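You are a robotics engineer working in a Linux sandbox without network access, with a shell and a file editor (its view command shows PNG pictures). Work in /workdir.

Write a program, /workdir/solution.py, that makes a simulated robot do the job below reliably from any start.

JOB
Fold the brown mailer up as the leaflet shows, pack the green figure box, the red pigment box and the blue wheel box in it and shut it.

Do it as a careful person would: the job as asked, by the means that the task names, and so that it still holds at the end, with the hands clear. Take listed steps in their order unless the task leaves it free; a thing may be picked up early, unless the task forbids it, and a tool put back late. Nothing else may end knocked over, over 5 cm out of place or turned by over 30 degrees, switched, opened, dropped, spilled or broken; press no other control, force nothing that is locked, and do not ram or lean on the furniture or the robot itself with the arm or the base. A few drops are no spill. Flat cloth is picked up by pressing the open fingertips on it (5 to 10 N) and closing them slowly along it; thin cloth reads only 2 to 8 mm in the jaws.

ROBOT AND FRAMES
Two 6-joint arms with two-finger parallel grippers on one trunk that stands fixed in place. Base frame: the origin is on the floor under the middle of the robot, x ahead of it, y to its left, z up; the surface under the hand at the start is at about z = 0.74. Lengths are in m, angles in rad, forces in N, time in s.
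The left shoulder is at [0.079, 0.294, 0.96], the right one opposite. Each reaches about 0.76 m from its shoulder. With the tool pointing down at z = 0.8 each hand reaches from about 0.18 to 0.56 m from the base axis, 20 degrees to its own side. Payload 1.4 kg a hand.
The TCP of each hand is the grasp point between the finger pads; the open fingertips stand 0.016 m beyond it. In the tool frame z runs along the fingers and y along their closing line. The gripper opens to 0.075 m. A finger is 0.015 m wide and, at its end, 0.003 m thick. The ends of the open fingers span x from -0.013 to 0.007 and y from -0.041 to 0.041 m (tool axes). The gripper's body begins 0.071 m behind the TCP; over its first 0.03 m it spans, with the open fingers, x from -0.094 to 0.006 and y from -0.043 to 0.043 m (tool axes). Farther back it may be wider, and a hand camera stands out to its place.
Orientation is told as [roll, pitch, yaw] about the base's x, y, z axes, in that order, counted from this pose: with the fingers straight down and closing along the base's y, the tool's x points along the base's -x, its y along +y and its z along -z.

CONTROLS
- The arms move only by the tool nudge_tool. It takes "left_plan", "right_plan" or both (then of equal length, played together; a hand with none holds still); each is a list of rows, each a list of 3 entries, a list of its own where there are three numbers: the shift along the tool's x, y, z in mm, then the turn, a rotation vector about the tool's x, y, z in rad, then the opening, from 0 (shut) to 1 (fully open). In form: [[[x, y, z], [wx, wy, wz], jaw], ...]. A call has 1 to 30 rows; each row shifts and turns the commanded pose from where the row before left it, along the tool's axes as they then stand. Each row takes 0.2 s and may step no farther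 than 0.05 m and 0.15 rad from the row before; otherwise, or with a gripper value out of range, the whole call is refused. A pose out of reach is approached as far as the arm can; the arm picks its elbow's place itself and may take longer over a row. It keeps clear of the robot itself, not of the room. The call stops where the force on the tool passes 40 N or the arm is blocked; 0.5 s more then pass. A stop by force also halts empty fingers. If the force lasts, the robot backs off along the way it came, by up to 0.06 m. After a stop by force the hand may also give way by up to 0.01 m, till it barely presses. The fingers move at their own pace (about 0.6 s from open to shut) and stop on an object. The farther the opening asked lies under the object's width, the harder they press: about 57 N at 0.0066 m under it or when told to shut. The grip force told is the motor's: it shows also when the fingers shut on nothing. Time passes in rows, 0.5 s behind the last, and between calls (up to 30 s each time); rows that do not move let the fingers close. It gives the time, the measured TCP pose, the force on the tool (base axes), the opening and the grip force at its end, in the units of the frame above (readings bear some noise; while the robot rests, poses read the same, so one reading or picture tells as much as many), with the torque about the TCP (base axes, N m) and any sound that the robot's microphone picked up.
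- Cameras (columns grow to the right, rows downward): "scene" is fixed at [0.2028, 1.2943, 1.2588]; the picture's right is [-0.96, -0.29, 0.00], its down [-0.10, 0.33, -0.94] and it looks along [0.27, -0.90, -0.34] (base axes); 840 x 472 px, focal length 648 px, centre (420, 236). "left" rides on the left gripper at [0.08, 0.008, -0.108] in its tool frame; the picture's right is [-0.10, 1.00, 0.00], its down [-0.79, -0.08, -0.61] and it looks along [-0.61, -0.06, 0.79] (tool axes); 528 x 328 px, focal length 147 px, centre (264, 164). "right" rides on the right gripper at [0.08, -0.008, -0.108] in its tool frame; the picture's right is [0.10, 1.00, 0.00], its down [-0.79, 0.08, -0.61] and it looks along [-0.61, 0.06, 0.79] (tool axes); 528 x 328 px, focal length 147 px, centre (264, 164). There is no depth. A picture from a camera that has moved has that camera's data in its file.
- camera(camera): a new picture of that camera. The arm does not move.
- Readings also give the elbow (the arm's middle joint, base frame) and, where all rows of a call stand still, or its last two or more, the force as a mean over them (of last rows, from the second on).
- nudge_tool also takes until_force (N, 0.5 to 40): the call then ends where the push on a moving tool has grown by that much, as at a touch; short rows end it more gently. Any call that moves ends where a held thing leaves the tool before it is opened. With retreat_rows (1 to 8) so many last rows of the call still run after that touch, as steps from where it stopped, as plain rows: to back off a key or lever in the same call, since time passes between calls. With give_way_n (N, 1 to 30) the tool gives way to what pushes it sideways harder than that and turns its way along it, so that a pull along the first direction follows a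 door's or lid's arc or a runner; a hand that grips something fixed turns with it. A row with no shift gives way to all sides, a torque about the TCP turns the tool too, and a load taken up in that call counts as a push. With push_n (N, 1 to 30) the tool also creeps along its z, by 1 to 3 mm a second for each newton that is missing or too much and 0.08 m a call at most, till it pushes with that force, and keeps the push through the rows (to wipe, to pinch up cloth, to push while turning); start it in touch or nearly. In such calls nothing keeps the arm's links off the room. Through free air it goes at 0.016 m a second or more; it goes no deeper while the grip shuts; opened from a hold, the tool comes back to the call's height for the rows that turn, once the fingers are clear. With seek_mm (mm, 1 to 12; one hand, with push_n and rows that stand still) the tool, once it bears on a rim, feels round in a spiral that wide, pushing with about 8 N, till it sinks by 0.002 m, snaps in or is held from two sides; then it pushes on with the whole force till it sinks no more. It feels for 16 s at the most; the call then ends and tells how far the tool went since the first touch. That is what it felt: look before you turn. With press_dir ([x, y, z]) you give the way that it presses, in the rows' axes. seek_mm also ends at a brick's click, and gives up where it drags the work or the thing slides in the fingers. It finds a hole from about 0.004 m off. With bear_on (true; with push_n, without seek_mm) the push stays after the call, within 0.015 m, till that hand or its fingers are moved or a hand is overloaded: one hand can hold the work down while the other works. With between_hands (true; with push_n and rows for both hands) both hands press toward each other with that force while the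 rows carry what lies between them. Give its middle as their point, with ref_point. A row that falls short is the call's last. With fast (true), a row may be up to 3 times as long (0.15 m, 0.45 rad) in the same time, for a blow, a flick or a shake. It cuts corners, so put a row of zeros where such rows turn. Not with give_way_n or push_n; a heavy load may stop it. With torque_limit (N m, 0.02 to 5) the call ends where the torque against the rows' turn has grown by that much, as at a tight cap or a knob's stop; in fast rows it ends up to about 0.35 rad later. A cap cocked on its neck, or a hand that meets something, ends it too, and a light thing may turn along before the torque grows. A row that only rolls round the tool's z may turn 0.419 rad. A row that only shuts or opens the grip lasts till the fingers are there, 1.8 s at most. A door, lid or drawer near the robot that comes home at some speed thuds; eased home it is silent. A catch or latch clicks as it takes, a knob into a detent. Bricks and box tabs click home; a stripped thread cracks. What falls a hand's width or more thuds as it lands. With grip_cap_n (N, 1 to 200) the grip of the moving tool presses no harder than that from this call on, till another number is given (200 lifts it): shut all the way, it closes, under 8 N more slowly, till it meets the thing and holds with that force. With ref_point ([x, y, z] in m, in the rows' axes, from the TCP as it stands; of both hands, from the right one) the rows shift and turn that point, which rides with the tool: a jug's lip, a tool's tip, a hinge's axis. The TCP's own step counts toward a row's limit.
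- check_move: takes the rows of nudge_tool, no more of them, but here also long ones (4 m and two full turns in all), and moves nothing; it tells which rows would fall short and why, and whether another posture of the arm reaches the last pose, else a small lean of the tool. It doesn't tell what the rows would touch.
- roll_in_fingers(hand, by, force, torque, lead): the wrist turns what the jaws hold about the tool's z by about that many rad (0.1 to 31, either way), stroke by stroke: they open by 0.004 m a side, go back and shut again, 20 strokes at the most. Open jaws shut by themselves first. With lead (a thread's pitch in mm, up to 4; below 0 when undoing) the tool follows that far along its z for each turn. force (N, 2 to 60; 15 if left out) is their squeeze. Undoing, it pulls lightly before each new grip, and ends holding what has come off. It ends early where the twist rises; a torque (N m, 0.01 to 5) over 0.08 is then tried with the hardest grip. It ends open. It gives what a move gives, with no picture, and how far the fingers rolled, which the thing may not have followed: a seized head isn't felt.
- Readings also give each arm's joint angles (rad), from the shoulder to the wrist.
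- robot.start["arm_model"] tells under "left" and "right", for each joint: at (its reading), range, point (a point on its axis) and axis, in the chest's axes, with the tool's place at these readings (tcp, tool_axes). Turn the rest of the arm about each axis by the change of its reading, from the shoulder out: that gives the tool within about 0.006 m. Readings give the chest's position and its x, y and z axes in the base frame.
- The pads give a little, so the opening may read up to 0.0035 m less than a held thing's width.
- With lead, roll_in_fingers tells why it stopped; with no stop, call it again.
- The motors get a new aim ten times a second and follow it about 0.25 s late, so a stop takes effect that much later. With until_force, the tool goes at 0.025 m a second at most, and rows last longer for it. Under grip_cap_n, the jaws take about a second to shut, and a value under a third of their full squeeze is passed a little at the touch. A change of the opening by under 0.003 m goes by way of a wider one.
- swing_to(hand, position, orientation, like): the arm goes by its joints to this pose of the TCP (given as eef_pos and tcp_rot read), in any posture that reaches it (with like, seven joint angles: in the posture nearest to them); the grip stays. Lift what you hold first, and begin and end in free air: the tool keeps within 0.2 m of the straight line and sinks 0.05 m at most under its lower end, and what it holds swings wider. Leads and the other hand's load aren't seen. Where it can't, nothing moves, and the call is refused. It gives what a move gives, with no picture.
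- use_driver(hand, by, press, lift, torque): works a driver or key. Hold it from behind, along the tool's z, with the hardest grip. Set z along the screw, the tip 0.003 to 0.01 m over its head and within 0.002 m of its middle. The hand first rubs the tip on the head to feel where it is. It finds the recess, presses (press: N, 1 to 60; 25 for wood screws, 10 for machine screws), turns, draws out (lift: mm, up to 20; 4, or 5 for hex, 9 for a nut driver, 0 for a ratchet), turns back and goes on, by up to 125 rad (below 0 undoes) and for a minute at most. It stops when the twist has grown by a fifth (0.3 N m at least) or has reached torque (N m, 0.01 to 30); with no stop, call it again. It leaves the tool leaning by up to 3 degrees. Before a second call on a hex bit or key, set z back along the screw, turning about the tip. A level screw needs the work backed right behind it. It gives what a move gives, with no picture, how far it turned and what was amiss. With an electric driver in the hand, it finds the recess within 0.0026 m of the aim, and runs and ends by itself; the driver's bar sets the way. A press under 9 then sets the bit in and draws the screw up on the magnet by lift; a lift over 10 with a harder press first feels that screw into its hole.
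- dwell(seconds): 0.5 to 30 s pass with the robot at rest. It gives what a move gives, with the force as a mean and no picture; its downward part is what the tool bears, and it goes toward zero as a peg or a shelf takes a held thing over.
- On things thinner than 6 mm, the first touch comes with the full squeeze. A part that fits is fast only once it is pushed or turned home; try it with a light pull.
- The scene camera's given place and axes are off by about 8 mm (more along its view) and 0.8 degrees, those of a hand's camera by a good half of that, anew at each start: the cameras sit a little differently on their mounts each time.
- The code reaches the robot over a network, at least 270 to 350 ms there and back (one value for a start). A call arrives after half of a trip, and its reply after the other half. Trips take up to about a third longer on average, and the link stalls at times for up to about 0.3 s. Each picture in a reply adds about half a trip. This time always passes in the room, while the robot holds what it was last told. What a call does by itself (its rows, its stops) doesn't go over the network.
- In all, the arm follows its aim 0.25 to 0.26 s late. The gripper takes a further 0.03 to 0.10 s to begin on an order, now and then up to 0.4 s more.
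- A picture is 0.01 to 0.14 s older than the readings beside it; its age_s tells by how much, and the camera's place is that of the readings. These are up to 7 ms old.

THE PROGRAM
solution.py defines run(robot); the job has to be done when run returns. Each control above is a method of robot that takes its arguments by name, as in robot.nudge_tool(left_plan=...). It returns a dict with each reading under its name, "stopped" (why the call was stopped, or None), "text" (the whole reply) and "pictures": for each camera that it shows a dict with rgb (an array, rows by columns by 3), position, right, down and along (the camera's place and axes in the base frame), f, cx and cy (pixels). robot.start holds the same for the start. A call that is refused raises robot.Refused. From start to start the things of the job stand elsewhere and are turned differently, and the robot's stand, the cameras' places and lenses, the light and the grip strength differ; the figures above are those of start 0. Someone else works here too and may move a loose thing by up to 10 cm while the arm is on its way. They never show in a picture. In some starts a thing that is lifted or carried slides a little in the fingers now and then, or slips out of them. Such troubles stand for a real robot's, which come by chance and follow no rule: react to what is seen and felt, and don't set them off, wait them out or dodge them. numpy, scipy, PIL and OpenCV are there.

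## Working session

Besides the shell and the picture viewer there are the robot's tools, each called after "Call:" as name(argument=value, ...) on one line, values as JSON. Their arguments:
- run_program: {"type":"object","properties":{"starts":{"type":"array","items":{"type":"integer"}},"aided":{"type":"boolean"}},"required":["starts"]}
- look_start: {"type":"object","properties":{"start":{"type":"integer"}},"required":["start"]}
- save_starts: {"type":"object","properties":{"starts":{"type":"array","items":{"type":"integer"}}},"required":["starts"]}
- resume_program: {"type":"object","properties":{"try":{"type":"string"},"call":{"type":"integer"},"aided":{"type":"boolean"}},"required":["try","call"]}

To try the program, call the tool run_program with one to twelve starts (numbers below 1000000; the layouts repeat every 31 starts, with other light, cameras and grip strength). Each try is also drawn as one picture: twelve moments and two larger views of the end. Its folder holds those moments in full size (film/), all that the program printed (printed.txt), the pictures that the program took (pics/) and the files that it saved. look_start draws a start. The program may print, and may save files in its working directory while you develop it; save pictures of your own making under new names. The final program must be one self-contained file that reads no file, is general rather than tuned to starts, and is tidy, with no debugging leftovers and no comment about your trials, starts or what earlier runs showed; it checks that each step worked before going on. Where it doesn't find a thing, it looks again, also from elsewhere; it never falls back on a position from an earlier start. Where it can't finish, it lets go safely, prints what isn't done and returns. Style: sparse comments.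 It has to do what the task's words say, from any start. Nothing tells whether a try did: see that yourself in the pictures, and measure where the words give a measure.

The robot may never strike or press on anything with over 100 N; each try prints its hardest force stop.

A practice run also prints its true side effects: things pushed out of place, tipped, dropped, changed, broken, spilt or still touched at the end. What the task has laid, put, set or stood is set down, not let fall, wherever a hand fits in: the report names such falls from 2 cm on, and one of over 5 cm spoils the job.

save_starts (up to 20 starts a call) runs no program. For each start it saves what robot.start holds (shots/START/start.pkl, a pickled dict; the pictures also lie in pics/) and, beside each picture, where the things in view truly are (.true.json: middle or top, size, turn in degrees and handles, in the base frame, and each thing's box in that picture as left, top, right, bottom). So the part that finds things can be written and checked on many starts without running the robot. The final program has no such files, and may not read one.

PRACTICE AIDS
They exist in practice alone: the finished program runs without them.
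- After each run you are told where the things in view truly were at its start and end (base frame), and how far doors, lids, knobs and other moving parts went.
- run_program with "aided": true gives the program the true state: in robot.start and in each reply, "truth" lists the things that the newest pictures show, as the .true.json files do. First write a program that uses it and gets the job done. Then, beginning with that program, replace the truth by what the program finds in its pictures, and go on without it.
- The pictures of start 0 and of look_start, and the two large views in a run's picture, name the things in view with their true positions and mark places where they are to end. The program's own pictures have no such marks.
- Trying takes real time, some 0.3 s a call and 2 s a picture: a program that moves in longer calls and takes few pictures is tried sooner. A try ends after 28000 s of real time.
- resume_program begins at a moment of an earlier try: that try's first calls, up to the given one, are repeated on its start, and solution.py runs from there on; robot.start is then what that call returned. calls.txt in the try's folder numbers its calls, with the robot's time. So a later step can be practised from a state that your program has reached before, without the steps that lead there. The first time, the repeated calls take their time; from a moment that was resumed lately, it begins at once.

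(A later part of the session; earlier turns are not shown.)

```bash
cd /workdir && cat src/card.py src/rig.py src/track.py
```

```text
def mirrored(points):
    return points + [(-u, v) for u, v in reversed(points)]


def blank_panels():
    """name: (parent, a point on the crease, direction away from it, outline); flat, in mm, u right, v to the lid."""
    panels = {
        "base": (None, (0, 0), (0, 1), mirrored([(103.2, -61.5), (103.2, 61.5)])),
        "front wall": ("base", (0, -61.5), (0, -1), mirrored([(99.8, -134.3), (99.8, -61.5)])),
        "back wall": ("base", (0, 61.5), (0, 1), mirrored([(99.8, 61.5), (99.8, 134.3)])),
        "lid": ("back wall", (0, 134.3), (0, 1), mirrored([(92.5, 134.3), (92.5, 254.1)])),
        "tuck flap": ("lid", (0, 254.1), (0, 1), mirrored([(87, 254.1), (87, 302), (82, 315), (69, 320.6)])),
    }
    ear = [(0, 3), (52, 3), (57, 7), (57, 54), (31, 67.5), (0, 70)]
    wing = [(0, 2), (15, 5), (32, 15), (50, 34), (64, 53), (64, 89), (0, 113)]
    for side in HANDS:
        s = -SIDE[side]
        for name, parent, crease, outline in (
                ("front ear", "front wall", 99.8, [(a, -61.5 - b) for a, b in reversed(ear)]),
                ("back ear", "back wall", 99.8, [(a, 61.5 + b) for a, b in ear]),
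                ("lid wing", "lid", 92.5, [(a, 134.3 + b) for a, b in wing]),
                ("outer wall", "base", 103.2, [(0, -62), (73, -62), (73, 62), (0, 62)]),
                ("wall top", side + " outer wall", 176.2, [(0, -58), (6.8, -58), (6.8, 58), (0, 58)]),
                ("inner wall", side + " wall top", 183.0, [(0, -58), (70.6, -55), (70.6, 55), (0, 58)])):
            points = [(s * (crease + a), b) for a, b in outline]
            panels[f"{side} {name}"] = (parent, (s * crease, 0), (s, 0), points[::int(s)])
    return panels


def half_planes(outline):
    corners = np.array(outline, float)
    edges = np.roll(corners, -1, 0) - corners
    normals = edges[:, ::-1] * (1, -1) / np.linalg.norm(edges, axis=1)[:, None]
    return normals, (normals * corners).sum(1)


def beyond(panel, flat):
    """How far flat points (mm) lie outside a panel's outline."""
    normals, limits = BOUNDS[panel]
    return (flat @ normals.T - limits).max(-1)


TABLE = 0.74
PANELS = blank_panels()
BOUNDS = [half_planes(panel[3]) for panel in PANELS.values()]
CREASE_POINT = np.array([(*panel[1], 0) for panel in PANELS.values()]) / 1000
CREASE_AXIS = np.array([(dv, -du, 0) for _, _, (du, dv), _ in PANELS.values()], float)


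class Mailer:
    """Where the mailer's base lies and how far each crease is folded (degrees)."""

    def __init__(self, origin, axes, angles=()):
        self.origin, self.axes, self.angles = origin, axes, {**dict.fromkeys(PANELS, 0.0), **dict(angles)}

    @classmethod
    def at(cls, x, y, yaw, angles=()):
        return cls(vec(x, y, TABLE), rot("z", yaw), angles)

    @property
    def place(self):
        return vec(*self.origin[:2], np.degrees(np.arctan2(self.axes[1, 0], self.axes[0, 0])))

    def folded(self, angles):
        return Mailer(self.origin, self.axes, {**self.angles, **angles})

    def tilted(self, axis, degrees, about):
        axes = self.axes @ rot(axis, degrees)
        return Mailer(self.point(*about) - axes @ vec(*about) / 1000, axes, self.angles)

    def point(self, u, v, z):
        return self.origin + self.axes @ vec(u, v, z) / 1000

    def frames(self):
        """Offsets and rotations that carry the flat blank's points onto the middle of each panel's card."""
        found = {"base": (self.point(0, 0, 1.5), self.axes)}
        for name, (parent, (u, v), (du, dv), _) in list(PANELS.items())[1:]:
            p, R = found[name] = found[parent]
            angle = self.angles[name]
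            if angle:
                turned = R @ (rot("x", dv * angle) if dv else rot("y", -du * angle))
                found[name] = p + (R - turned) @ vec(u, v, 0) / 1000, turned
        return tuple(np.array(part) for part in zip(*found.values()))

    def frame(self, panel):
        return tuple(part[list(PANELS).index(panel)] for part in self.frames())

    def on(self, panel, u, v, above=0.0):
        p, R = self.frame(panel)
        return p + R @ vec(u, v, above) / 1000


STIFFNESS = vec(80, 80, 80, 13, 13, 13)
PLAY = vec(0.003, 0.012, 0.007, 0.006, 0.006, 0.0045)
FLEX = vec(0, 0.0007, 0.0018, 0.006, 0, 0)
OTHER = {"left": "right", "right": "left"}
REST = {hand: Pose(vec(0.36, 0.04 + 0.26 * SIDE[hand], 0.98), rot("z", -35 * SIDE[hand]) @ DOWN) for hand in HANDS}


class Trouble(Exception):
    """A step did not go as planned."""


def weight_torques(hand, q):
    p, R, joints, axes = forward_kinematics(hand, q)
    masses = [(1.3, (joints[1] + joints[2]) / 2, 2), (1.0, (joints[2] + joints[3]) / 2, 3),
              (0.45, joints[4] + SIDE[hand] * axes[4] * 0.05, 4), (0.4, joints[4], 5),
              (0.6, joints[4] + R[:, 2] * 0.075, 6), (0.08, p + R @ vec(0.06, 0, -0.11), 6)]
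    return sum(-9.8 * mass * np.cross(axes, at - joints)[:, 2] * (np.arange(6) < count) for mass, at, count in masses)


class Arm:
    """One arm's aim, its last command and the offsets of its joints."""

    def __init__(self, hand):
        self.hand, self.offsets, self.play, self.torques = hand, np.zeros(6), np.zeros(6), np.zeros(6)
        self.q = self.gap = self.felt = self.aim = self.command = self.anchored = None

    def read(self, reply):
        R = Rot.from_euler("xyz", reply[self.hand + "_tcp_rot"]).as_matrix() @ DOWN
        self.q = inverse_kinematics(self.hand, vec(*reply[self.hand + "_eef_pos"]), R)[0]
        self.gap, self.felt = reply[self.hand + "_finger_gap"], vec(*reply[self.hand + "_wrist_force"])

    def skew(self, q):
        """True joint angles less the readings."""
        return self.offsets + FLEX * (weight_torques(self.hand, q) - self.torques)

    @property
    def pose(self):
        return Pose.of(self.hand, self.q + self.skew(self.q), min(self.gap / 0.075, 1.0))

    def recalibrate(self, offsets):
        self.aim = Pose.of(self.hand, self.aim.joints(self.hand) + offsets - self.offsets, self.aim.jaw)
        self.offsets = offsets

    def relax(self):
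        self.torques, self.play = np.zeros(6), np.zeros(6)
        self.aim = self.pose.but(jaw=self.aim.jaw) if self.aim else self.pose
        self.command, self.anchored = forward_kinematics(self.hand, self.q)[:2], False

    def row_to(self, pose):
        """The row that takes the soft joints to this pose and lets them exert its load."""
        q = pose.joints(self.hand)
        _, _, joints, axes = forward_kinematics(self.hand, q)
        self.torques = np.cross(axes, pose.tip - joints) @ pose.force + axes @ pose.moment
        self.play = np.clip(self.play + 2 * (q - self.aim.joints(self.hand)), -PLAY, PLAY)
        (p, R), self.aim = self.command, pose
        self.command = forward_kinematics(self.hand, q - self.skew(q) + self.play + self.torques / STIFFNESS)[:2]
        return [((self.command[0] - p) @ R * 1000).tolist(), turn_between(R, self.command[1]).tolist(), float(np.clip(pose.jaw, 0, 1))]


def rows_between(a, b, step):
    load = np.linalg.norm(b.force - a.force) / 60 + np.linalg.norm(b.moment - a.moment) / 13
    return int(max(np.linalg.norm(b.tip - a.tip) * 1000 / step, (np.linalg.norm(turn_between(a.R, b.R)) + 2 * load) / 0.115)) + 1


class Rig:
    """Both arms, moved in true coordinates."""

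    def __init__(self, robot):
        self.robot, self.arms, self.clicks = robot, {hand: Arm(hand) for hand in HANDS}, 0
        self.read(robot.start)
        for arm in self.arms.values():
            arm.relax()

    def read(self, reply):
        self.clicks += str(reply.get("heard")).count("click")
        for arm in self.arms.values():
            arm.read(reply)

    def anchor(self, hand):
        """Gives the present command as an absolute one, since rows are only relative. Needs free air."""
        arm = self.arms[hand]
        if not arm.anchored:
            p, R = arm.command
            orientation = Rot.from_matrix(R @ DOWN).as_euler("xyz")
            self.read(self.robot.swing_to(hand=hand, position=p.tolist(), orientation=orientation.tolist()))
            arm.anchored = True

    def move(self, goals, step=30, patience=3, **options):
        """Takes each named hand through its poses, in step with the other, by at most step mm a row."""
        goals = {hand: poses if isinstance(poses, list) else [poses] for hand, poses in goals.items()}
        paths = {hand: [self.arms[hand].aim] for hand in goals}
        for i in range(max(map(len, goals.values()))):
            legs = {hand: (paths[hand][-1], poses[min(i, len(poses) - 1)]) for hand, poses in goals.items()}
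            count = max(rows_between(a, b, step) for a, b in legs.values())
            for hand, (a, b) in legs.items():
                paths[hand] += [a.toward(b, (k + 1) / count) for k in range(count)]
        for hand, path in paths.items():
            if min(pose.margin(hand) for pose in path[1:]) < min(0.03, path[0].margin(hand) - 0.01):
                raise Trouble(f"a pose is out of the {hand} arm's reach")
        for i in range(1, max(map(len, paths.values())), 30):
            plans = {hand + "_plan": [self.arms[hand].row_to(pose) for pose in path[i:i + 30]] for hand, path in paths.items()}
            reply = self.robot.nudge_tool(**plans, **options)
            self.read(reply)
            if reply["stopped"] or "out of reach" in reply["text"]:
                aims = {hand: arm.aim for hand, arm in self.arms.items()}
                for arm in self.arms.values():
                    arm.relax()
                # Card that gives way between the jaws stops a call too; the callers check their holds themselves.
                loose = re.search(r"row (\d+).*left the tool", str(reply["stopped"]))
                if reply["stopped"] and not (loose and patience):
                    raise Trouble(reply["stopped"])
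                if patience:
                    done = i + (int(loose[1]) if loose else 30)
                    left = {hand: path[done:] or path[-1:] for hand, path in paths.items()}
                    return self.move({**aims, **left}, step, patience - 1, **options)
                if any(np.linalg.norm(arm.pose.tip - aims[hand].tip) > 0.02 for hand, arm in self.arms.items()):
                    raise Trouble("an arm fell short")

    def travel(self, hand, goal, mailer):
        """Goes to the goal by the roomiest of a few ways round the mailer and the other arm."""
        start, other = self.arms[hand].aim.raised(0), arm_points(OTHER[hand], self.arms[OTHER[hand]].aim)

        def room(pose):
            found = clearances(hand, pose, mailer, other)
            return {**found, "table": found["table"] - 18, "trunk": 4 * (found["trunk"] - 24)}

        def spare(pose):
            """Room beyond what is asked, which is less near an end of the way that is tight itself."""
            if pose.margin(hand) < 0.04:
                return -1000
            return min(gap - min(20, *(gaps[name] - 2 + 200 * (name in PANELS) * np.linalg.norm(pose.tip - tip) for tip, gaps in ends))
                       for name, gap in room(pose).items())

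        def by_joints(stops):
            path = []
            for a, b in zip(stops, stops[1:]):
                qa, qb = a.joints(hand), b.joints(hand)
                shares = np.linspace(0, 1, int(max(rows_between(a, b, 24), np.abs(qb - qa).max() / 0.1) * 1.1) + 2)[1:]
                path += [Pose.of(hand, qa + (qb - qa) * k, a.jaw + (b.jaw - a.jaw) * k) for k in shares]
            return path

        elbow = forward_kinematics(hand, goal.joints(hand))[2][2]
        if elbow[1] < RIGHT_BOUND + 0.03:
            raise Trouble("the elbow would meet the room's wall")
        ends, best = [(pose.tip, room(pose)) for pose in (start, goal)], (-np.inf, [goal])
        for stops in ([], [start.backed(40), goal.backed(40)], [start.raised(50), goal.raised(50)],
                      [start.backed(60), goal.raised(60)], [start.raised(60), goal.backed(60)],
                      [start.raised(110), goal.raised(110)], [start.backed(90), goal.backed(90)],
                      [start.backed(70), REST[hand], goal.backed(70)], [start.raised(90), REST[hand], goal.raised(90)]):
            if best[0] < 0 and all(pose.margin(hand) > 0.04 for pose in stops + [goal]):
                path = by_joints([start] + stops + [goal])
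                best = max(best, (min(map(spare, path)), path), key=lambda way: way[0])
        self.move({hand: best[1]}, step=42)
        self.anchor(hand)


ARM_SPREAD = np.repeat([0.012, 0.03, 0.004, 0.007], 3)
CAMERA_SLOTS = {"left": slice(0, 12), "right": slice(12, 24), "scene": slice(24, 30)}
MAILER_SLOTS, CREASE_SLOTS = slice(30, 36), slice(36, 36 + len(PANELS))
VIEW_SLACK = np.repeat([0.001, 0.003], 3)


def moved_by(crease):
    return [crease] + [name for child, panel in PANELS.items() if panel[0] == crease for name in moved_by(child)]


MOVED = np.array([[name in moved_by(crease) and crease != "base" for crease in PANELS] for name in PANELS])


class Cell(Rig):
    """The arms, the cameras' errors and the mailer, estimated together from the card's edges in the pictures."""

    def __init__(self, robot):
        super().__init__(robot)
        self.mailer, self.errors, self.support = None, np.zeros(30), 0.0
        self.locked, self.holds, self.packed, self.picked_at = set(), {}, [], None
        self.covariance = np.diag(np.r_[ARM_SPREAD, ARM_SPREAD, [0.01] * 3, [0.015] * 3, [1] * 6] ** 2)

    def picture(self, name):
        view = View(name, self.robot.camera(camera=name)["pictures"][name])
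        if name in HANDS:
            arm = self.arms[name]
            view.mount(arm.q, arm.skew(arm.q) - arm.offsets)
        view.correct(self.errors[CAMERA_SLOTS[name]])
        for hand, arm in self.arms.items():
            view.hide_arm(hand, arm.pose)
        view.balance()
        return view

    def expect(self, mailer, mm=5, degrees=3, tilt=0.01):
        """Takes this as the mailer's state, give or take so much."""
        self.mailer = mailer
        self.covariance[MAILER_SLOTS], self.covariance[:, MAILER_SLOTS] = 0, 0
        spread = np.r_[vec(mm, mm, tilt * 2) / 1000, np.radians([tilt, tilt, degrees])]
        self.covariance[MAILER_SLOTS, MAILER_SLOTS] = np.diag(spread ** 2)

    def fit(self, views, reaches, give=0.01, learn=False):
        """Refines the mailer's pose and its creases (by about give degrees), and with learn the cameras' errors too."""
        start = self.mailer
        spread = np.r_[np.radians([0.01 if name in self.locked else give for name in PANELS]), np.tile(VIEW_SLACK, len(views))]
        prior = block_diag(np.linalg.inv(self.covariance), np.diag(spread ** -2))
        slack = [slice(CREASE_SLOTS.stop + 6 * i, CREASE_SLOTS.stop + 6 * i + 6) for i in range(len(views))]
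        x, frames = np.zeros(len(prior)), start.frames()
        for view in views:
            view.correct(self.errors[CAMERA_SLOTS[view.name]])
        for reach in reaches:
            matches = [match_edges(view, frames, reach) for view in views]
            for _ in range(3):
                normal, slope, good = prior.copy(), prior @ x, []
                pivots = carry(frames, np.arange(len(PANELS)), CREASE_POINT)
                hinges = np.einsum("nij,nj->ni", frames[1], CREASE_AXIS)
                for view, own, (panels, flat, pixels, out, weight) in zip(views, slack, matches):
                    points = carry(frames, panels, flat)
                    miss, pull = ((view.project(points) - pixels) * out).sum(1), view.gradient(points, out)
                    J = np.zeros((len(points), len(x)))
                    J[:, own] = -np.hstack([pull, np.cross(points - view.p, pull)])
                    J[:, CAMERA_SLOTS[view.name]] = J[:, own] @ view.sensitivity
                    J[:, MAILER_SLOTS] = np.hstack([pull, np.cross(points - self.mailer.origin, pull)])
                    J[:, CREASE_SLOTS] = (np.cross(points, pull) @ hinges.T + pull @ np.cross(pivots, hinges).T) * MOVED[panels]
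                    good += list((weight > 0) & (np.abs(miss) < 1.5))
                    weight = weight / (1 + (4 * miss / reach) ** 2) * (3 / reach) ** 2
                    normal += J.T @ (J * weight[:, None])
                    slope += J.T @ (weight * miss)
                x = x - np.linalg.solve(normal, slope)
                angles = {name: start.angles[name] + np.degrees(d) for name, d in zip(PANELS, x[CREASE_SLOTS])}
                self.mailer = Mailer(start.origin + x[30:33], turn(x[33:36]) @ start.axes, angles)
                frames = self.mailer.frames()
                for view, own in zip(views, slack):
                    view.correct((self.errors + x[:30])[CAMERA_SLOTS[view.name]], x[own])
        self.support = sum(good) / (len(good) + 10)
        if learn and self.support > 0.6:
            self.errors, self.covariance = self.errors + x[:30], np.linalg.inv(normal)[:36, :36]
            for hand, arm in self.arms.items():
                arm.recalibrate(self.errors[CAMERA_SLOTS[hand]][:6])
        elif learn:
            self.mailer = start
        return self.support

    def scan(self, views, crease, low, high):
        expected = self.mailer.angles[crease]
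        options = [self.mailer.folded({crease: angle}) for angle in np.arange(low, high + 1, 3)]
        self.mailer = max(options, key=lambda mailer: agreement(views, mailer) - 0.01 * abs(mailer.angles[crease] - expected))

    def search(self, views, creases):
        """Finds the mailer again by its outline, after it has been moved or has sprung open."""
        best = self.mailer
        for scale in (4, 4, 2, 2, 1, 1):
            for way in vec((0.004, 0, 0), (0, 0.004, 0), (0, 0, 1.5)) * scale:
                best = max((Mailer.at(*(best.place + way * k), best.angles) for k in range(-5, 6)), key=partial(coverage, views))
            for crease, span in creases.items():
                angles = np.clip(best.angles[crease] + 2 * scale * vec(0, -1, 1, -2, 2, -4, 4), *span)
                best = max((best.folded({crease: angle}) for angle in angles), key=partial(coverage, views))
        return best

    def observe(self, cameras, creases=(), mm=5, degrees=3, tilt=0.01, options=()):
        """Measures the mailer anew, from the best of the options; creases gives the ranges of those that may have moved far."""
        views, expected = [self.picture(name) for name in cameras], self.mailer

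        def refine(guess, spread):
            self.expect(guess, spread, degrees, tilt)
            self.fit(views, (20, 12, 8, 5) if spread > 8 else (8, 5), give=3)
            for crease in list(creases) * min(len(creases), 2):
                self.scan(views, crease, *creases[crease])
            support = self.fit(views, (5, 3, 3), give=5)
            return agreement(views, self.mailer), support, self.mailer

        fits = [refine(option, mm) for option in options or [expected]]
        if max(support for _, support, _ in fits) < 0.7:
            self.mailer = expected
            fits.append(refine(self.search(views, dict(creases)), 5))
        _, self.support, self.mailer = max(fits, key=lambda fit: fit[0])
        if self.support < 0.45:
            self.mailer = expected
            raise Trouble("the mailer does not look as expected")
        return self.mailer
```

```bash
cd /workdir && cat src/fold.py src/pack.py
```

```text
HANDOVER, STATION, LEFT_STATION = vec(0.43, 0.095, -128), vec(0.442, 0.07, -94), vec(0.44, 0.01, -90)
LOCKED_SIDE = {hand: {"front wall": 84, "back wall": 88.5, f"{hand} front ear": 90, f"{hand} back ear": 90, f"{hand} outer wall": 90,
                      f"{hand} wall top": 82, f"{hand} inner wall": 97.5} for hand in HANDS}


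def attitude(mailer, hand, out=0, forward=0, roll=0):
    """Fingers down, the hand leaning out to its own side and pointing forward to the lid by so many degrees."""
    return mailer.axes @ rot("y", -SIDE[hand] * out) @ rot("x", forward) @ rot("z", 90 - SIDE[hand] * roll) @ DOWN


def finger(mailer, hand, w, v, z, out=0, forward=0, roll=0, jaw=0.0, force=NONE):
    """A pose in the mailer's axes (mm, degrees); w and out count toward the hand's own side."""
    s, R = SIDE[hand], attitude(mailer, hand, out, forward, roll)
    return within_reach(hand, Pose(mailer.point(-s * w, v, z), R, jaw, mailer.axes @ (vec(*force) * (-s, 1, 1))))


def pinch(mailer, hand, panel, w, v, heading, flip, jaw=0.0, above=0.0):
    """Fingers on both faces of a panel; heading 0 points inward, 90 toward the lid's end of the flat blank."""
    s, (c, n) = SIDE[hand], cos_sin(heading)
    z, x = vec(s * c, n, 0), flip * vec(-s * n, c, 0)
    return Pose(mailer.on(panel, -s * w, v, above), mailer.frame(panel)[1] @ np.column_stack([x, np.cross(z, x), z]), jaw)


def look_from_side(cell, hand, creases):
    cell.travel(hand, finger(cell.mailer, hand, 180, -10, 130, 28, 15), cell.mailer)
    return cell.observe([hand, "scene"], creases)


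def astray(mailer, place, tolerances):
    return np.abs((place - mailer.place) / tolerances).max() > 1


def check_place(cell, hand):
    """Someone may have moved the mailer while no hand held it."""
    expected = cell.mailer
    with suppress(Trouble):
        cell.observe([hand, "scene"])
    if astray(cell.mailer, expected.place, (0.016, 0.016, 9)):
        raise Trouble("the mailer has been moved")
    cell.mailer = expected


def hold_down(cell, hand, pose, push=14):
    cell.travel(hand, pose.raised(22), cell.mailer)
    cell.move({hand: [pose, pose.but(force=vec(0, 0, -push / 2))]}, step=6)
    missing = np.clip(push - cell.arms[hand].felt[2], 0, push)
    cell.move({hand: pose.but(force=vec(0, 0, -push / 2 - 0.8 * missing))})
    check_place(cell, hand)


def lift_off(cell, hand, mm=30):
    pose = cell.arms[hand].aim
    cell.move({hand: [pose.raised(0), pose.raised(mm)]}, step=10)


def way_out(hand, pose, depth):
    """The pose drawn back along the fingers, slanted as far as the reach demands."""
    ways = [pose.but(R=pose.R @ rot("y", slant)).backed(depth) for slant in (0, 10, -10, 20, -20, 32, -32, 45, -45)]
    return max(ways, key=lambda way: min(way.margin(hand), 0.06))


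def check_hold(cell, hand):
    thickness = 9 if cell.holds[hand].endswith("outer wall") else 3
    if abs(cell.arms[hand].gap * 1000 - thickness) > 2.2:
        raise Trouble(f"the {hand} hand has no hold of the {cell.holds[hand]}")


def close_on(cell, hand, panel, pose, depth=50):
    """Slides the open jaws over a panel and shuts them."""
    cell.travel(hand, way_out(hand, pose.but(jaw=0.6), depth), cell.mailer)
    if not cell.holds:
        check_place(cell, hand)
    cell.holds[hand] = panel
    cell.move({hand: [pose.but(jaw=0.5)] + [pose] * 4}, step=10, grip_cap_n=FULL_GRIP)
    check_hold(cell, hand)


def release(cell, hand, depth=55, jaw=0.45):
    unloaded = cell.arms[hand].aim.raised(0)
    pose = unloaded.but(jaw=jaw)
    cell.move({hand: [unloaded, pose, pose, way_out(hand, pose, depth)]}, step=12)
    cell.holds.pop(hand, None)


def carry_to(cell, hand, panel, states, push=0.0, at=NONE):
    """Takes the mailer through these states with the hand that holds this panel, and returns the hand's poses."""
    (p, R), pose = cell.mailer.frame(panel), cell.arms[hand].aim
    frames = [state.frame(panel) for state in states]
    poses = [Pose(q + S @ R.T @ (pose.tip - p), S @ R.T @ pose.R).pressing(push, at) for q, S in frames]
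    cell.move({hand: poses}, step=14)
    cell.mailer = states[-1]
    return poses


def raise_wing(cell):
    """Presses a fingertip against the edge of the right lid wing and lifts it by friction, to get a handle."""
    hold_down(cell, "left", finger(cell.mailer, "left", 66, 175, 5, 28, 25), 12)

    def on_arc(radius, angle, lean, inward=0.0, upward=0.0):
        c, s = cos_sin(angle)
        return finger(cell.mailer, "right", 92.5 + radius * c, 207, radius * s, -lean, 12,
                      force=(-inward * c - upward * s, 0, upward * c - inward * s))

    def engage(radius, lean, push):
        return [on_arc(radius, 0, lean), on_arc(radius, 0, lean, 0, -3), on_arc(66, 0, lean, 1.5, -3), on_arc(66, 0, lean, push, -3)]

    cell.travel("right", on_arc(76, 0, 6).raised(30), cell.mailer)
    cell.observe(["right"])
    if cell.mailer.angles["right lid wing"] < 10:
        cell.move({"right": engage(76, 6, 6.5)}, step=4)
        cell.move({"right": [on_arc(66, angle, 6 + 0.6 * angle, 5.5, 1.8) for angle in range(0, 51, 10)]
                   + [on_arc(85, 45, 25), on_arc(90, 15, 0)]}, step=14)
    cell.move({"right": engage(80, -8, 5)}, step=5)
    cell.move({"right": [on_arc(60, angle, -8 + 0.3 * angle, 3 - angle / 25, 1.8) for angle in range(0, 76, 15)]
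               + [on_arc(65, 30, 0), on_arc(95, 25, 0)]}, step=12)
    lift_off(cell, "left")
    cell.mailer = cell.mailer.folded({"right lid wing": 35})
    if cell.observe(["right", "scene"], {"right lid wing": (0, 70)}).angles["right lid wing"] < 22:
        raise Trouble("the lid wing did not come up")


def wing_grip(mailer, wall, lid, wing, push=0.0, twist=0.0, heading=-35, jaw=0.0):
    """The right hand on the right lid wing with back wall, lid and wing at these angles, pushing the wall forward."""
    state = mailer.folded({"back wall": wall, "lid": lid, "right lid wing": wing})
    pose = pinch(state, "right", "right lid wing", 124, 198, heading, -1, jaw)
    return pose.but(force=state.frame("back wall")[1][:, 2] * push, moment=mailer.axes[:, 0] * twist)


def lies_flat(mailer):
    return max(mailer.angles["back wall"], mailer.angles["lid"]) < 15


def hold_wing(cell):
    mailer, panel = cell.mailer, "right lid wing"
    wall, lid, wing = (mailer.angles[name] for name in ("back wall", "lid", panel))
    if not lies_flat(mailer):
        return close_on(cell, "right", panel, wing_grip(mailer, wall, lid, wing))
    near = wing_grip(mailer, 0, 0, wing, heading=0, jaw=0.45)
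    cell.travel("right", near.backed(55), mailer)
    cell.holds["right"] = panel
    cell.move({"right": [near.backed(12), wing_grip(mailer, 0, 0, 50, heading=-20, jaw=0.25), wing_grip(mailer, 3, 0, 56, jaw=0.15)]
               + [wing_grip(mailer, 3, 0, 56)] * 3}, step=8, grip_cap_n=FULL_GRIP)
    check_hold(cell, "right")


def fold_back_wall(cell):
    """Takes the lid by its wing and bends the back wall far past upright, so that it springs back to upright."""
    if lies_flat(cell.mailer) and astray(cell.mailer, WORK_PLACE, (0.018, 0.018, 6)):
        place_blank(cell)
    if lies_flat(cell.mailer) and cell.mailer.angles["right lid wing"] < 22:
        raise_wing(cell)
    mailer = cell.mailer
    hold_down(cell, "left", finger(mailer, "left", -45, -38, 5, 20, 28, 70), 13)
    hold_wing(cell)
    stages = ((20, 0, 45, 2, 0), (50, 0, 25, 2, -0.1), (90, 0, 0, 2.5, -0.12), (105, -15, -12, 7, -0.65), (120, -30, -15, 7, -0.6),
              (135, -45, -15, 7, -0.55), (150, -60, -15, 7, -0.45), (157, -69, -15, 7, -0.35))
    cell.move({"right": [wing_grip(mailer, *stage) for stage in stages if stage[0] > mailer.angles["back wall"]]}, step=12)
    cell.mailer = mailer.folded({"back wall": 86, "lid": -40, "right lid wing": 12})
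    stages = ((140, -62, -10, 5, -0.3), (110, -50, 0, 3, -0.2), (86, -40, 12))
    cell.move({"right": [wing_grip(mailer, *stage) for stage in stages]}, step=12)
    check_hold(cell, "right")
    lift_off(cell, "left", 60)


def front_grip(mailer, jaw=0.0):
    return pinch(mailer, "left", "front wall", 55, -104, 56, -1, jaw)


def fold_front_wall(cell):
    """The right hand, still on the wing, tips the blank back so that the left can take the front wall and bend it up."""
    def tipped(place, tilt, front):
        return Mailer.at(*place, cell.mailer.angles).folded({"front wall": front}).tilted("x", -tilt, (0, 61.5, 0))

    if cell.mailer.angles["front wall"] > 40:
        return
    rest(cell, ["left"])
    if not cell.holds:
        hold_wing(cell)
    options = [tipped(HANDOVER, tilt, 0).folded({"back wall": 36 + tilt, "lid": -32, "left back ear": -8, "right back ear": -8})
               for tilt in (25, 17, 9)]
    carry_to(cell, "right", "right lid wing", options[:1])
    cell.travel("left", front_grip(cell.mailer, 0.5).backed(30).raised(115), cell.mailer)
    cell.observe(["left", "scene"], mm=10, degrees=5, tilt=5, options=options)
    close_on(cell, "left", "front wall", front_grip(cell.mailer))
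    release(cell, "right")
    rest(cell, ["right"])
    carry_to(cell, "left", "front wall", [tipped(HANDOVER, 24, 10), tipped(STATION, 22, 22), tipped(STATION, 0, 58)])
    carry_to(cell, "left", "front wall", [tipped(STATION, 0, wall) for wall in (60, 85, 115, 85, 62)], push=5)
    cell.mailer = cell.mailer.folded({"back wall": 60, "lid": -30, "front wall": 55})
    check_hold(cell, "left")
    release(cell, "left")
    if look_from_side(cell, "left", {"front wall": (0, 80)}).angles["front wall"] < 40:
        raise Trouble("the front wall did not stay up")


def hold_front(cell, hand):
    """Takes the front wall, slides the mailer to the station and stands the wall upright."""
    panel = "front wall"
    mailer = look_from_side(cell, hand, {panel: (30, 80)})
    close_on(cell, hand, panel, pinch(mailer, hand, panel, 65, -104, 62, 1))
    if astray(mailer, STATION, (0.008, 0.012, 2.5)):
        carry_to(cell, hand, panel, [Mailer.at(*STATION, mailer.angles)], push=1)
    carry_to(cell, hand, panel, [cell.mailer.folded({panel: 87})], push=6)


def release_front(cell, hand):
    carry_to(cell, hand, "front wall", [cell.mailer.folded({"front wall": 58})], push=2)
    release(cell, hand)


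def ear_stroke(mailer, hand, wall, end, deeper=0):
    """The fingertip's way round the end of an ear and on until the ear is bent so far."""
    ear, standing = f"{hand} {wall} ear", mailer.angles[wall + " wall"]
    stages = {"back": ((-10, 0, 94, 58, 0), (45, 8, 98, 48, 28), (90, 9, 108, 42, 32), (135, 5, 110, 10, 35), (167, -2, 108, 12, 40)),
              "front": ((-10, 0, -101, 38, 25), (90, 0, -101, 30, 28), (167, 0, -101, 22, 20))}[wall]

    def behind(angle, w=144, gap=5):
        nod, v, out, forward = (np.interp(angle, np.transpose(stages)[0], column) for column in np.transpose(stages)[1:])
        state = mailer.folded({ear: angle, wall + " wall": min(standing + nod, 88)})
        push = state.frame(ear)[1][:, 2] * max(angle, 0) / 80 * (gap == 5)
        w -= np.interp(angle, (45, 120), (5 + deeper, 0))
        return within_reach(hand, Pose(state.on(ear, -SIDE[hand] * w, v, -gap), attitude(mailer, hand, out, forward), force=push))

    start = mailer.angles[ear]
    return [behind(start, 180, 20), behind(start, 148, 16)] + [behind(angle) for angle in np.linspace(start, end, 11)]


def fold_ear(cell, hand, wall, end=167, enough=85):
    ear = f"{hand} {wall} ear"
    mailer = look_from_side(cell, hand, {ear: (-50, 120)})
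    for shortfall in (0, 3, 6):
        stroke = ear_stroke(mailer, hand, wall, end, shortfall)
        cell.travel(hand, stroke[0].raised(25), mailer)
        cell.move({hand: stroke + [stroke[-1].raised(0), stroke[-2].backed(55)]}, step=10)
        check_hold(cell, OTHER[hand])
        cell.mailer = mailer.folded({ear: 0.6 * end - 10})
        mailer = look_from_side(cell, hand, {ear: (-20, 110)})
        if mailer.angles[ear] > enough - shortfall:
            return
    raise Trouble(f"the {ear} does not stay folded")


def steer_by_ear(cell, stages, push=0.0, at=NONE):
    """The left hand, on the left back ear, takes the back wall and that ear through these pairs of angles."""
    states = [cell.mailer.folded({"back wall": wall, "left back ear": ear}) for wall, ear in stages]
    return carry_to(cell, "left", "left back ear", states, push, at)


def hold_back(cell):
    """Draws the back wall upright by its half-folded left ear."""
    ear = "left back ear"
    hold_front(cell, "right")
    if cell.mailer.angles[ear] < 40:
        fold_ear(cell, "left", "back", 120, 40)
    mailer = look_from_side(cell, "left", {"back wall": (45, 95), ear: (20, 120)})
    close_on(cell, "left", ear, pinch(mailer, "left", ear, 114, 84, -35, -1), 70)
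    steer_by_ear(cell, [(63, 70), (63, 88), (76, 97), (84, 100)])
    steer_by_ear(cell, [(87, 100)], 14, 0.5 * CAMERA_MOUNT)
    release(cell, "right")
    cell.mailer = cell.mailer.folded({"front wall": 77})


def hook_front(cell):
    """Swings the held ear in until the camera's mount rests on the front wall: one hand then keeps both walls up."""
    handle = "right front ear"
    for tolerance in (4.2, 5.2, 7):
        mailer, unhooked = look_from_side(cell, "right", {"front wall": (55, 85)}), cell.arms["left"].aim
        close_on(cell, "right", handle, pinch(mailer, "right", handle, 126, -106, 87, -1))
        mailer = mailer.folded({"front wall": 88.5})
        carry_to(cell, "right", handle, [mailer], push=6)
        swing = steer_by_ear(cell, [(82, 100), (84, 115), (87, 120)])
        steer_by_ear(cell, [(89.5, 122)], 14, 0.65 * CAMERA_MOUNT)
        release(cell, "right")
        if abs(look_from_side(cell, "right", {"front wall": (70, 92)}).angles["front wall"] - 89.2) < tolerance:
            return
        cell.move({"left": swing[::-1] + [unhooked]}, step=14)
        cell.mailer = mailer.folded({"front wall": 72})
    raise Trouble("the front wall does not stay upright")


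def unhook_front(cell):
    steer_by_ear(cell, [(88, 120), (85, 112), (84, 97)])
    release(cell, "left", 80)
    cell.mailer = cell.mailer.folded({"back wall": 88, "left back ear": 72})
    rest(cell, ["left"])


def side_stroke(mailer, hand):
    """The open hand's way: the inner finger lifts the side wall and rolls it in, the outer one backs it."""
    s, panels = SIDE[hand], [f"{hand} {panel}" for panel in ("outer wall", "wall top", "inner wall")]

    def pose(outer, top, bend, reach, out, forward, gap, push, v=10):
        state = mailer.folded(dict(zip(panels, (outer, top, bend))))
        tip, force = state.on(panels[2], -s * (183 + reach), v, -2), state.frame(panels[2])[1][:, 2] * push
        return within_reach(hand, Pose(tip, attitude(mailer, hand, out, forward), gap / 75, force)).by_finger(s * mailer.axes[:, 0])

    poses = [pose(*stage) for stage in (
        (5, 0, 0, 52, 49, 0, 3, 0), (35, 0, 0, 52, 49, 5, 40, 1), (60, 3, 3, 47, 50, 15, 70, 1), (88, 6, 6, 42, 50, 28, 75, 1.5),
        (90, 25, 10, 43, 45, 36, 75, 3), (90, 48, 15, 46, 35, 42, 75, 3.5), (90, 68, 22, 50, 24, 46, 75, 3.5),
        (90, 82, 38, 53, 12, 46, 67, 3), (90, 90, 55, 53, 7, 47, 50, 2, 14),
        (90, 88, 72, 47, 5, 51, 31, 0, 22), (90, 74, 106, 43, 1, 51, 9.3, 0, 22))]
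    angles = [mailer.angles[panel] for panel in panels]
    if angles[1] + angles[2] > 50:
        curled = pose(*angles, 50, 32, 44, 75, 0)
        return [curled.raised(45), curled, pose(75, *angles[1:], 52, 22, 46, 75, 2)] + poses[-3:]
    return [within_reach(hand, poses[0].but(tip=poses[0].tip + mailer.axes @ (-0.04 * s, 0, 0.018)))] + poses


def raise_side(cell, hand):
    """The other hand tips the mailer so that this one gets a finger under the side wall and bends it up."""
    holder, s, wall = OTHER[hand], SIDE[hand], hand + " outer wall"
    for tilt in (15, 20, 24, None):
        mailer = look_from_side(cell, hand, {wall: (0, 60)})
        if mailer.on(hand + " inner wall", -s * 253, 0)[2] > TABLE + 0.042:
            return
        if tilt is None:
            raise Trouble(f"the {wall} did not come up")
        stroke, holding = side_stroke(mailer, hand), cell.arms[holder].aim
        cell.travel(hand, stroke[0], mailer)
        carry_to(cell, holder, "base", [mailer.tilted("y", tilt * s, (103 * s, 0, 0))], 8, 0.15 * CAMERA_MOUNT)
        cell.move({hand: [stroke[1], stroke[1].toward(stroke[2], 0.7)]}, step=10)
        cell.move({holder: holding}, step=10)
        cell.mailer = mailer.folded({wall: 27})
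        cell.move({hand: [stroke[2], stroke[3], stroke[3].toward(stroke[4], 0.5), stroke[3], stroke[2], stroke[1], stroke[0]]}, step=14)
        check_hold(cell, holder)


def seat_tabs(cell, hand, ajar, shut):
    """Creases the wall's top with the palm, squeezes the tabs over their slots, presses and eases the grip till they slip in."""
    pressed = shut.pressing(20, PALM_EDGE)
    cell.move({hand: [ajar.raised(5)] * 2}, step=7)
    with suppress(cell.robot.Refused):
        cell.anchor(hand)
    cell.move({hand: [ajar.pressing(17, PALM_EDGE)] * 3}, step=7)
    cell.move({hand: [ajar.raised(3)] * 2}, step=7)
    cell.move({hand: [shut] * 5}, step=5)
    cell.move({hand: [pressed] * 3}, step=5)
    with suppress(Trouble):
        cell.move({hand: [pressed] * 5}, grip_cap_n=4)
    cell.move({hand: [cell.arms[hand].aim.but(jaw=0.19)] * 3}, grip_cap_n=FULL_GRIP)


def roll_side(cell, hand):
    mailer = look_from_side(cell, hand, {f"{hand} outer wall": (10, 60)})
    *stroke, shut = side_stroke(mailer, hand)
    cell.travel(hand, stroke[0], mailer)
    cell.mailer = mailer.folded({f"{hand} {panel}": 48 for panel in ("outer wall", "wall top", "inner wall")})
    cell.move({hand: stroke}, step=7)
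    cell.clicks, holding = 0, cell.arms[OTHER[hand]].aim
    for lift in (2, 6, 0, 8, -2, 4):
        try:
            seat_tabs(cell, hand, stroke[-1], shut.raised(lift).but(jaw=0.0))
        except Trouble:
            cell.move({OTHER[hand]: holding})
        if cell.clicks:
            cell.mailer = mailer.folded(LOCKED_SIDE[hand])
            cell.locked |= set(LOCKED_SIDE[hand])
            return cell.move({hand: cell.arms[hand].aim.pressing(10, PALM_EDGE)})
    raise Trouble(f"the {hand} wall's tabs did not click home")


def hold_side(cell, hand, place):
    """Grips a finished side wall, slides the mailer to this place and holds it down."""
    mailer = look_from_side(cell, hand, {})
    close_on(cell, hand, hand + " outer wall", finger(mailer, hand, 100, 0, 42, 0, 30), 60)
    carry_to(cell, hand, "base", [Mailer.at(*stop, mailer.angles) for stop in np.linspace(mailer.place, place, 3)], push=2)
    cell.move({hand: cell.arms[hand].aim.pressing(10)})


def build_right_side(cell):
    if "right inner wall" in cell.locked:
        return
    if cell.mailer.angles["right front ear"] < 86:
        hold_front(cell, "left")
        fold_ear(cell, "right", "front")
        release_front(cell, "left")
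    hold_back(cell)
    if cell.mailer.angles["right back ear"] < 86:
        fold_ear(cell, "right", "back")
    raise_side(cell, "right")
    hook_front(cell)
    roll_side(cell, "right")
    unhook_front(cell)
    release(cell, "right", 70)


def build_left_side(cell):
    if "left inner wall" in cell.locked:
        return
    hold_side(cell, "right", LEFT_STATION)
    for wall in ("front", "back"):
        if cell.mailer.angles[f"left {wall} ear"] < 88:
            fold_ear(cell, "left", wall)
    raise_side(cell, "left")
    roll_side(cell, "left")
    for hand in HANDS:
        release(cell, hand, 70)


PACKING_PLACE = vec(0.412, -0.02, -112)


def over_tray(mailer, u, v, z, tilt, jaw):
    return box_grip(vec(*mailer.point(u, v, 0)[:2], mailer.place[2] + 180), tilt, jaw).raised(z)


def lies_in_tray(cell, name):
    cell.travel("right", over_tray(cell.mailer, -25, -10, 100, 10, 1.0), cell.mailer)
    view = cell.picture("right")
    spots = np.array([cell.mailer.point(u, v, 35) for u in range(-90, 91, 4) for v in range(-56, 57, 4)])
    return box_colour(name, view.sample(view.log, view.project(spots))).sum() * 16 > 0.2 * np.prod(BOXES[name])


def pack_box(cell, name, floor):
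    """Carries a box round the lid and sets it down in the middle of the tray, floor mm above the table."""
    tilt = pick_box(cell, name, locate_boxes(cell, [name])[name], (10, 20, 30))
    jaw = cell.arms["right"].aim.jaw
    cell.travel("right", over_tray(cell.mailer, 225, 40, 65, tilt, jaw), cell.mailer)
    if holds_box(cell, name):
        cell.move({"right": [over_tray(cell.mailer, u, -10, 92, tilt, jaw) for u in (170, 15)]}, step=24)
    if holds_box(cell, name):
        # The box may hide too much of the tray for a new measurement; then the last one stands.
        with suppress(Trouble):
            cell.observe(["right", "left", "scene"])
        down = over_tray(cell.mailer, 15, -2, floor, tilt, jaw)
        free = down.but(jaw=(BOXES[name][1] + 7) / 75)
        cell.move({"right": [down.raised(90 - floor), down, down.pressing(2), free, free, free, free.raised(100 - floor)]}, step=10)


def pack_boxes(cell):
    rest(cell)
    hold_side(cell, "left", PACKING_PLACE)
    release(cell, "left", 70)
    rest(cell, ["left"])
    look_from_side(cell, "right", {})
    for name in BOXES:
        for _ in range(3):
            if name not in cell.packed and not lies_in_tray(cell, name):
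                pack_box(cell, name, 3 + BOX_HEIGHT * len(cell.packed))
            elif name not in cell.packed:
                cell.packed.append(name)
        if name not in cell.packed:
            raise Trouble(f"the {name} is not in the tray")
```

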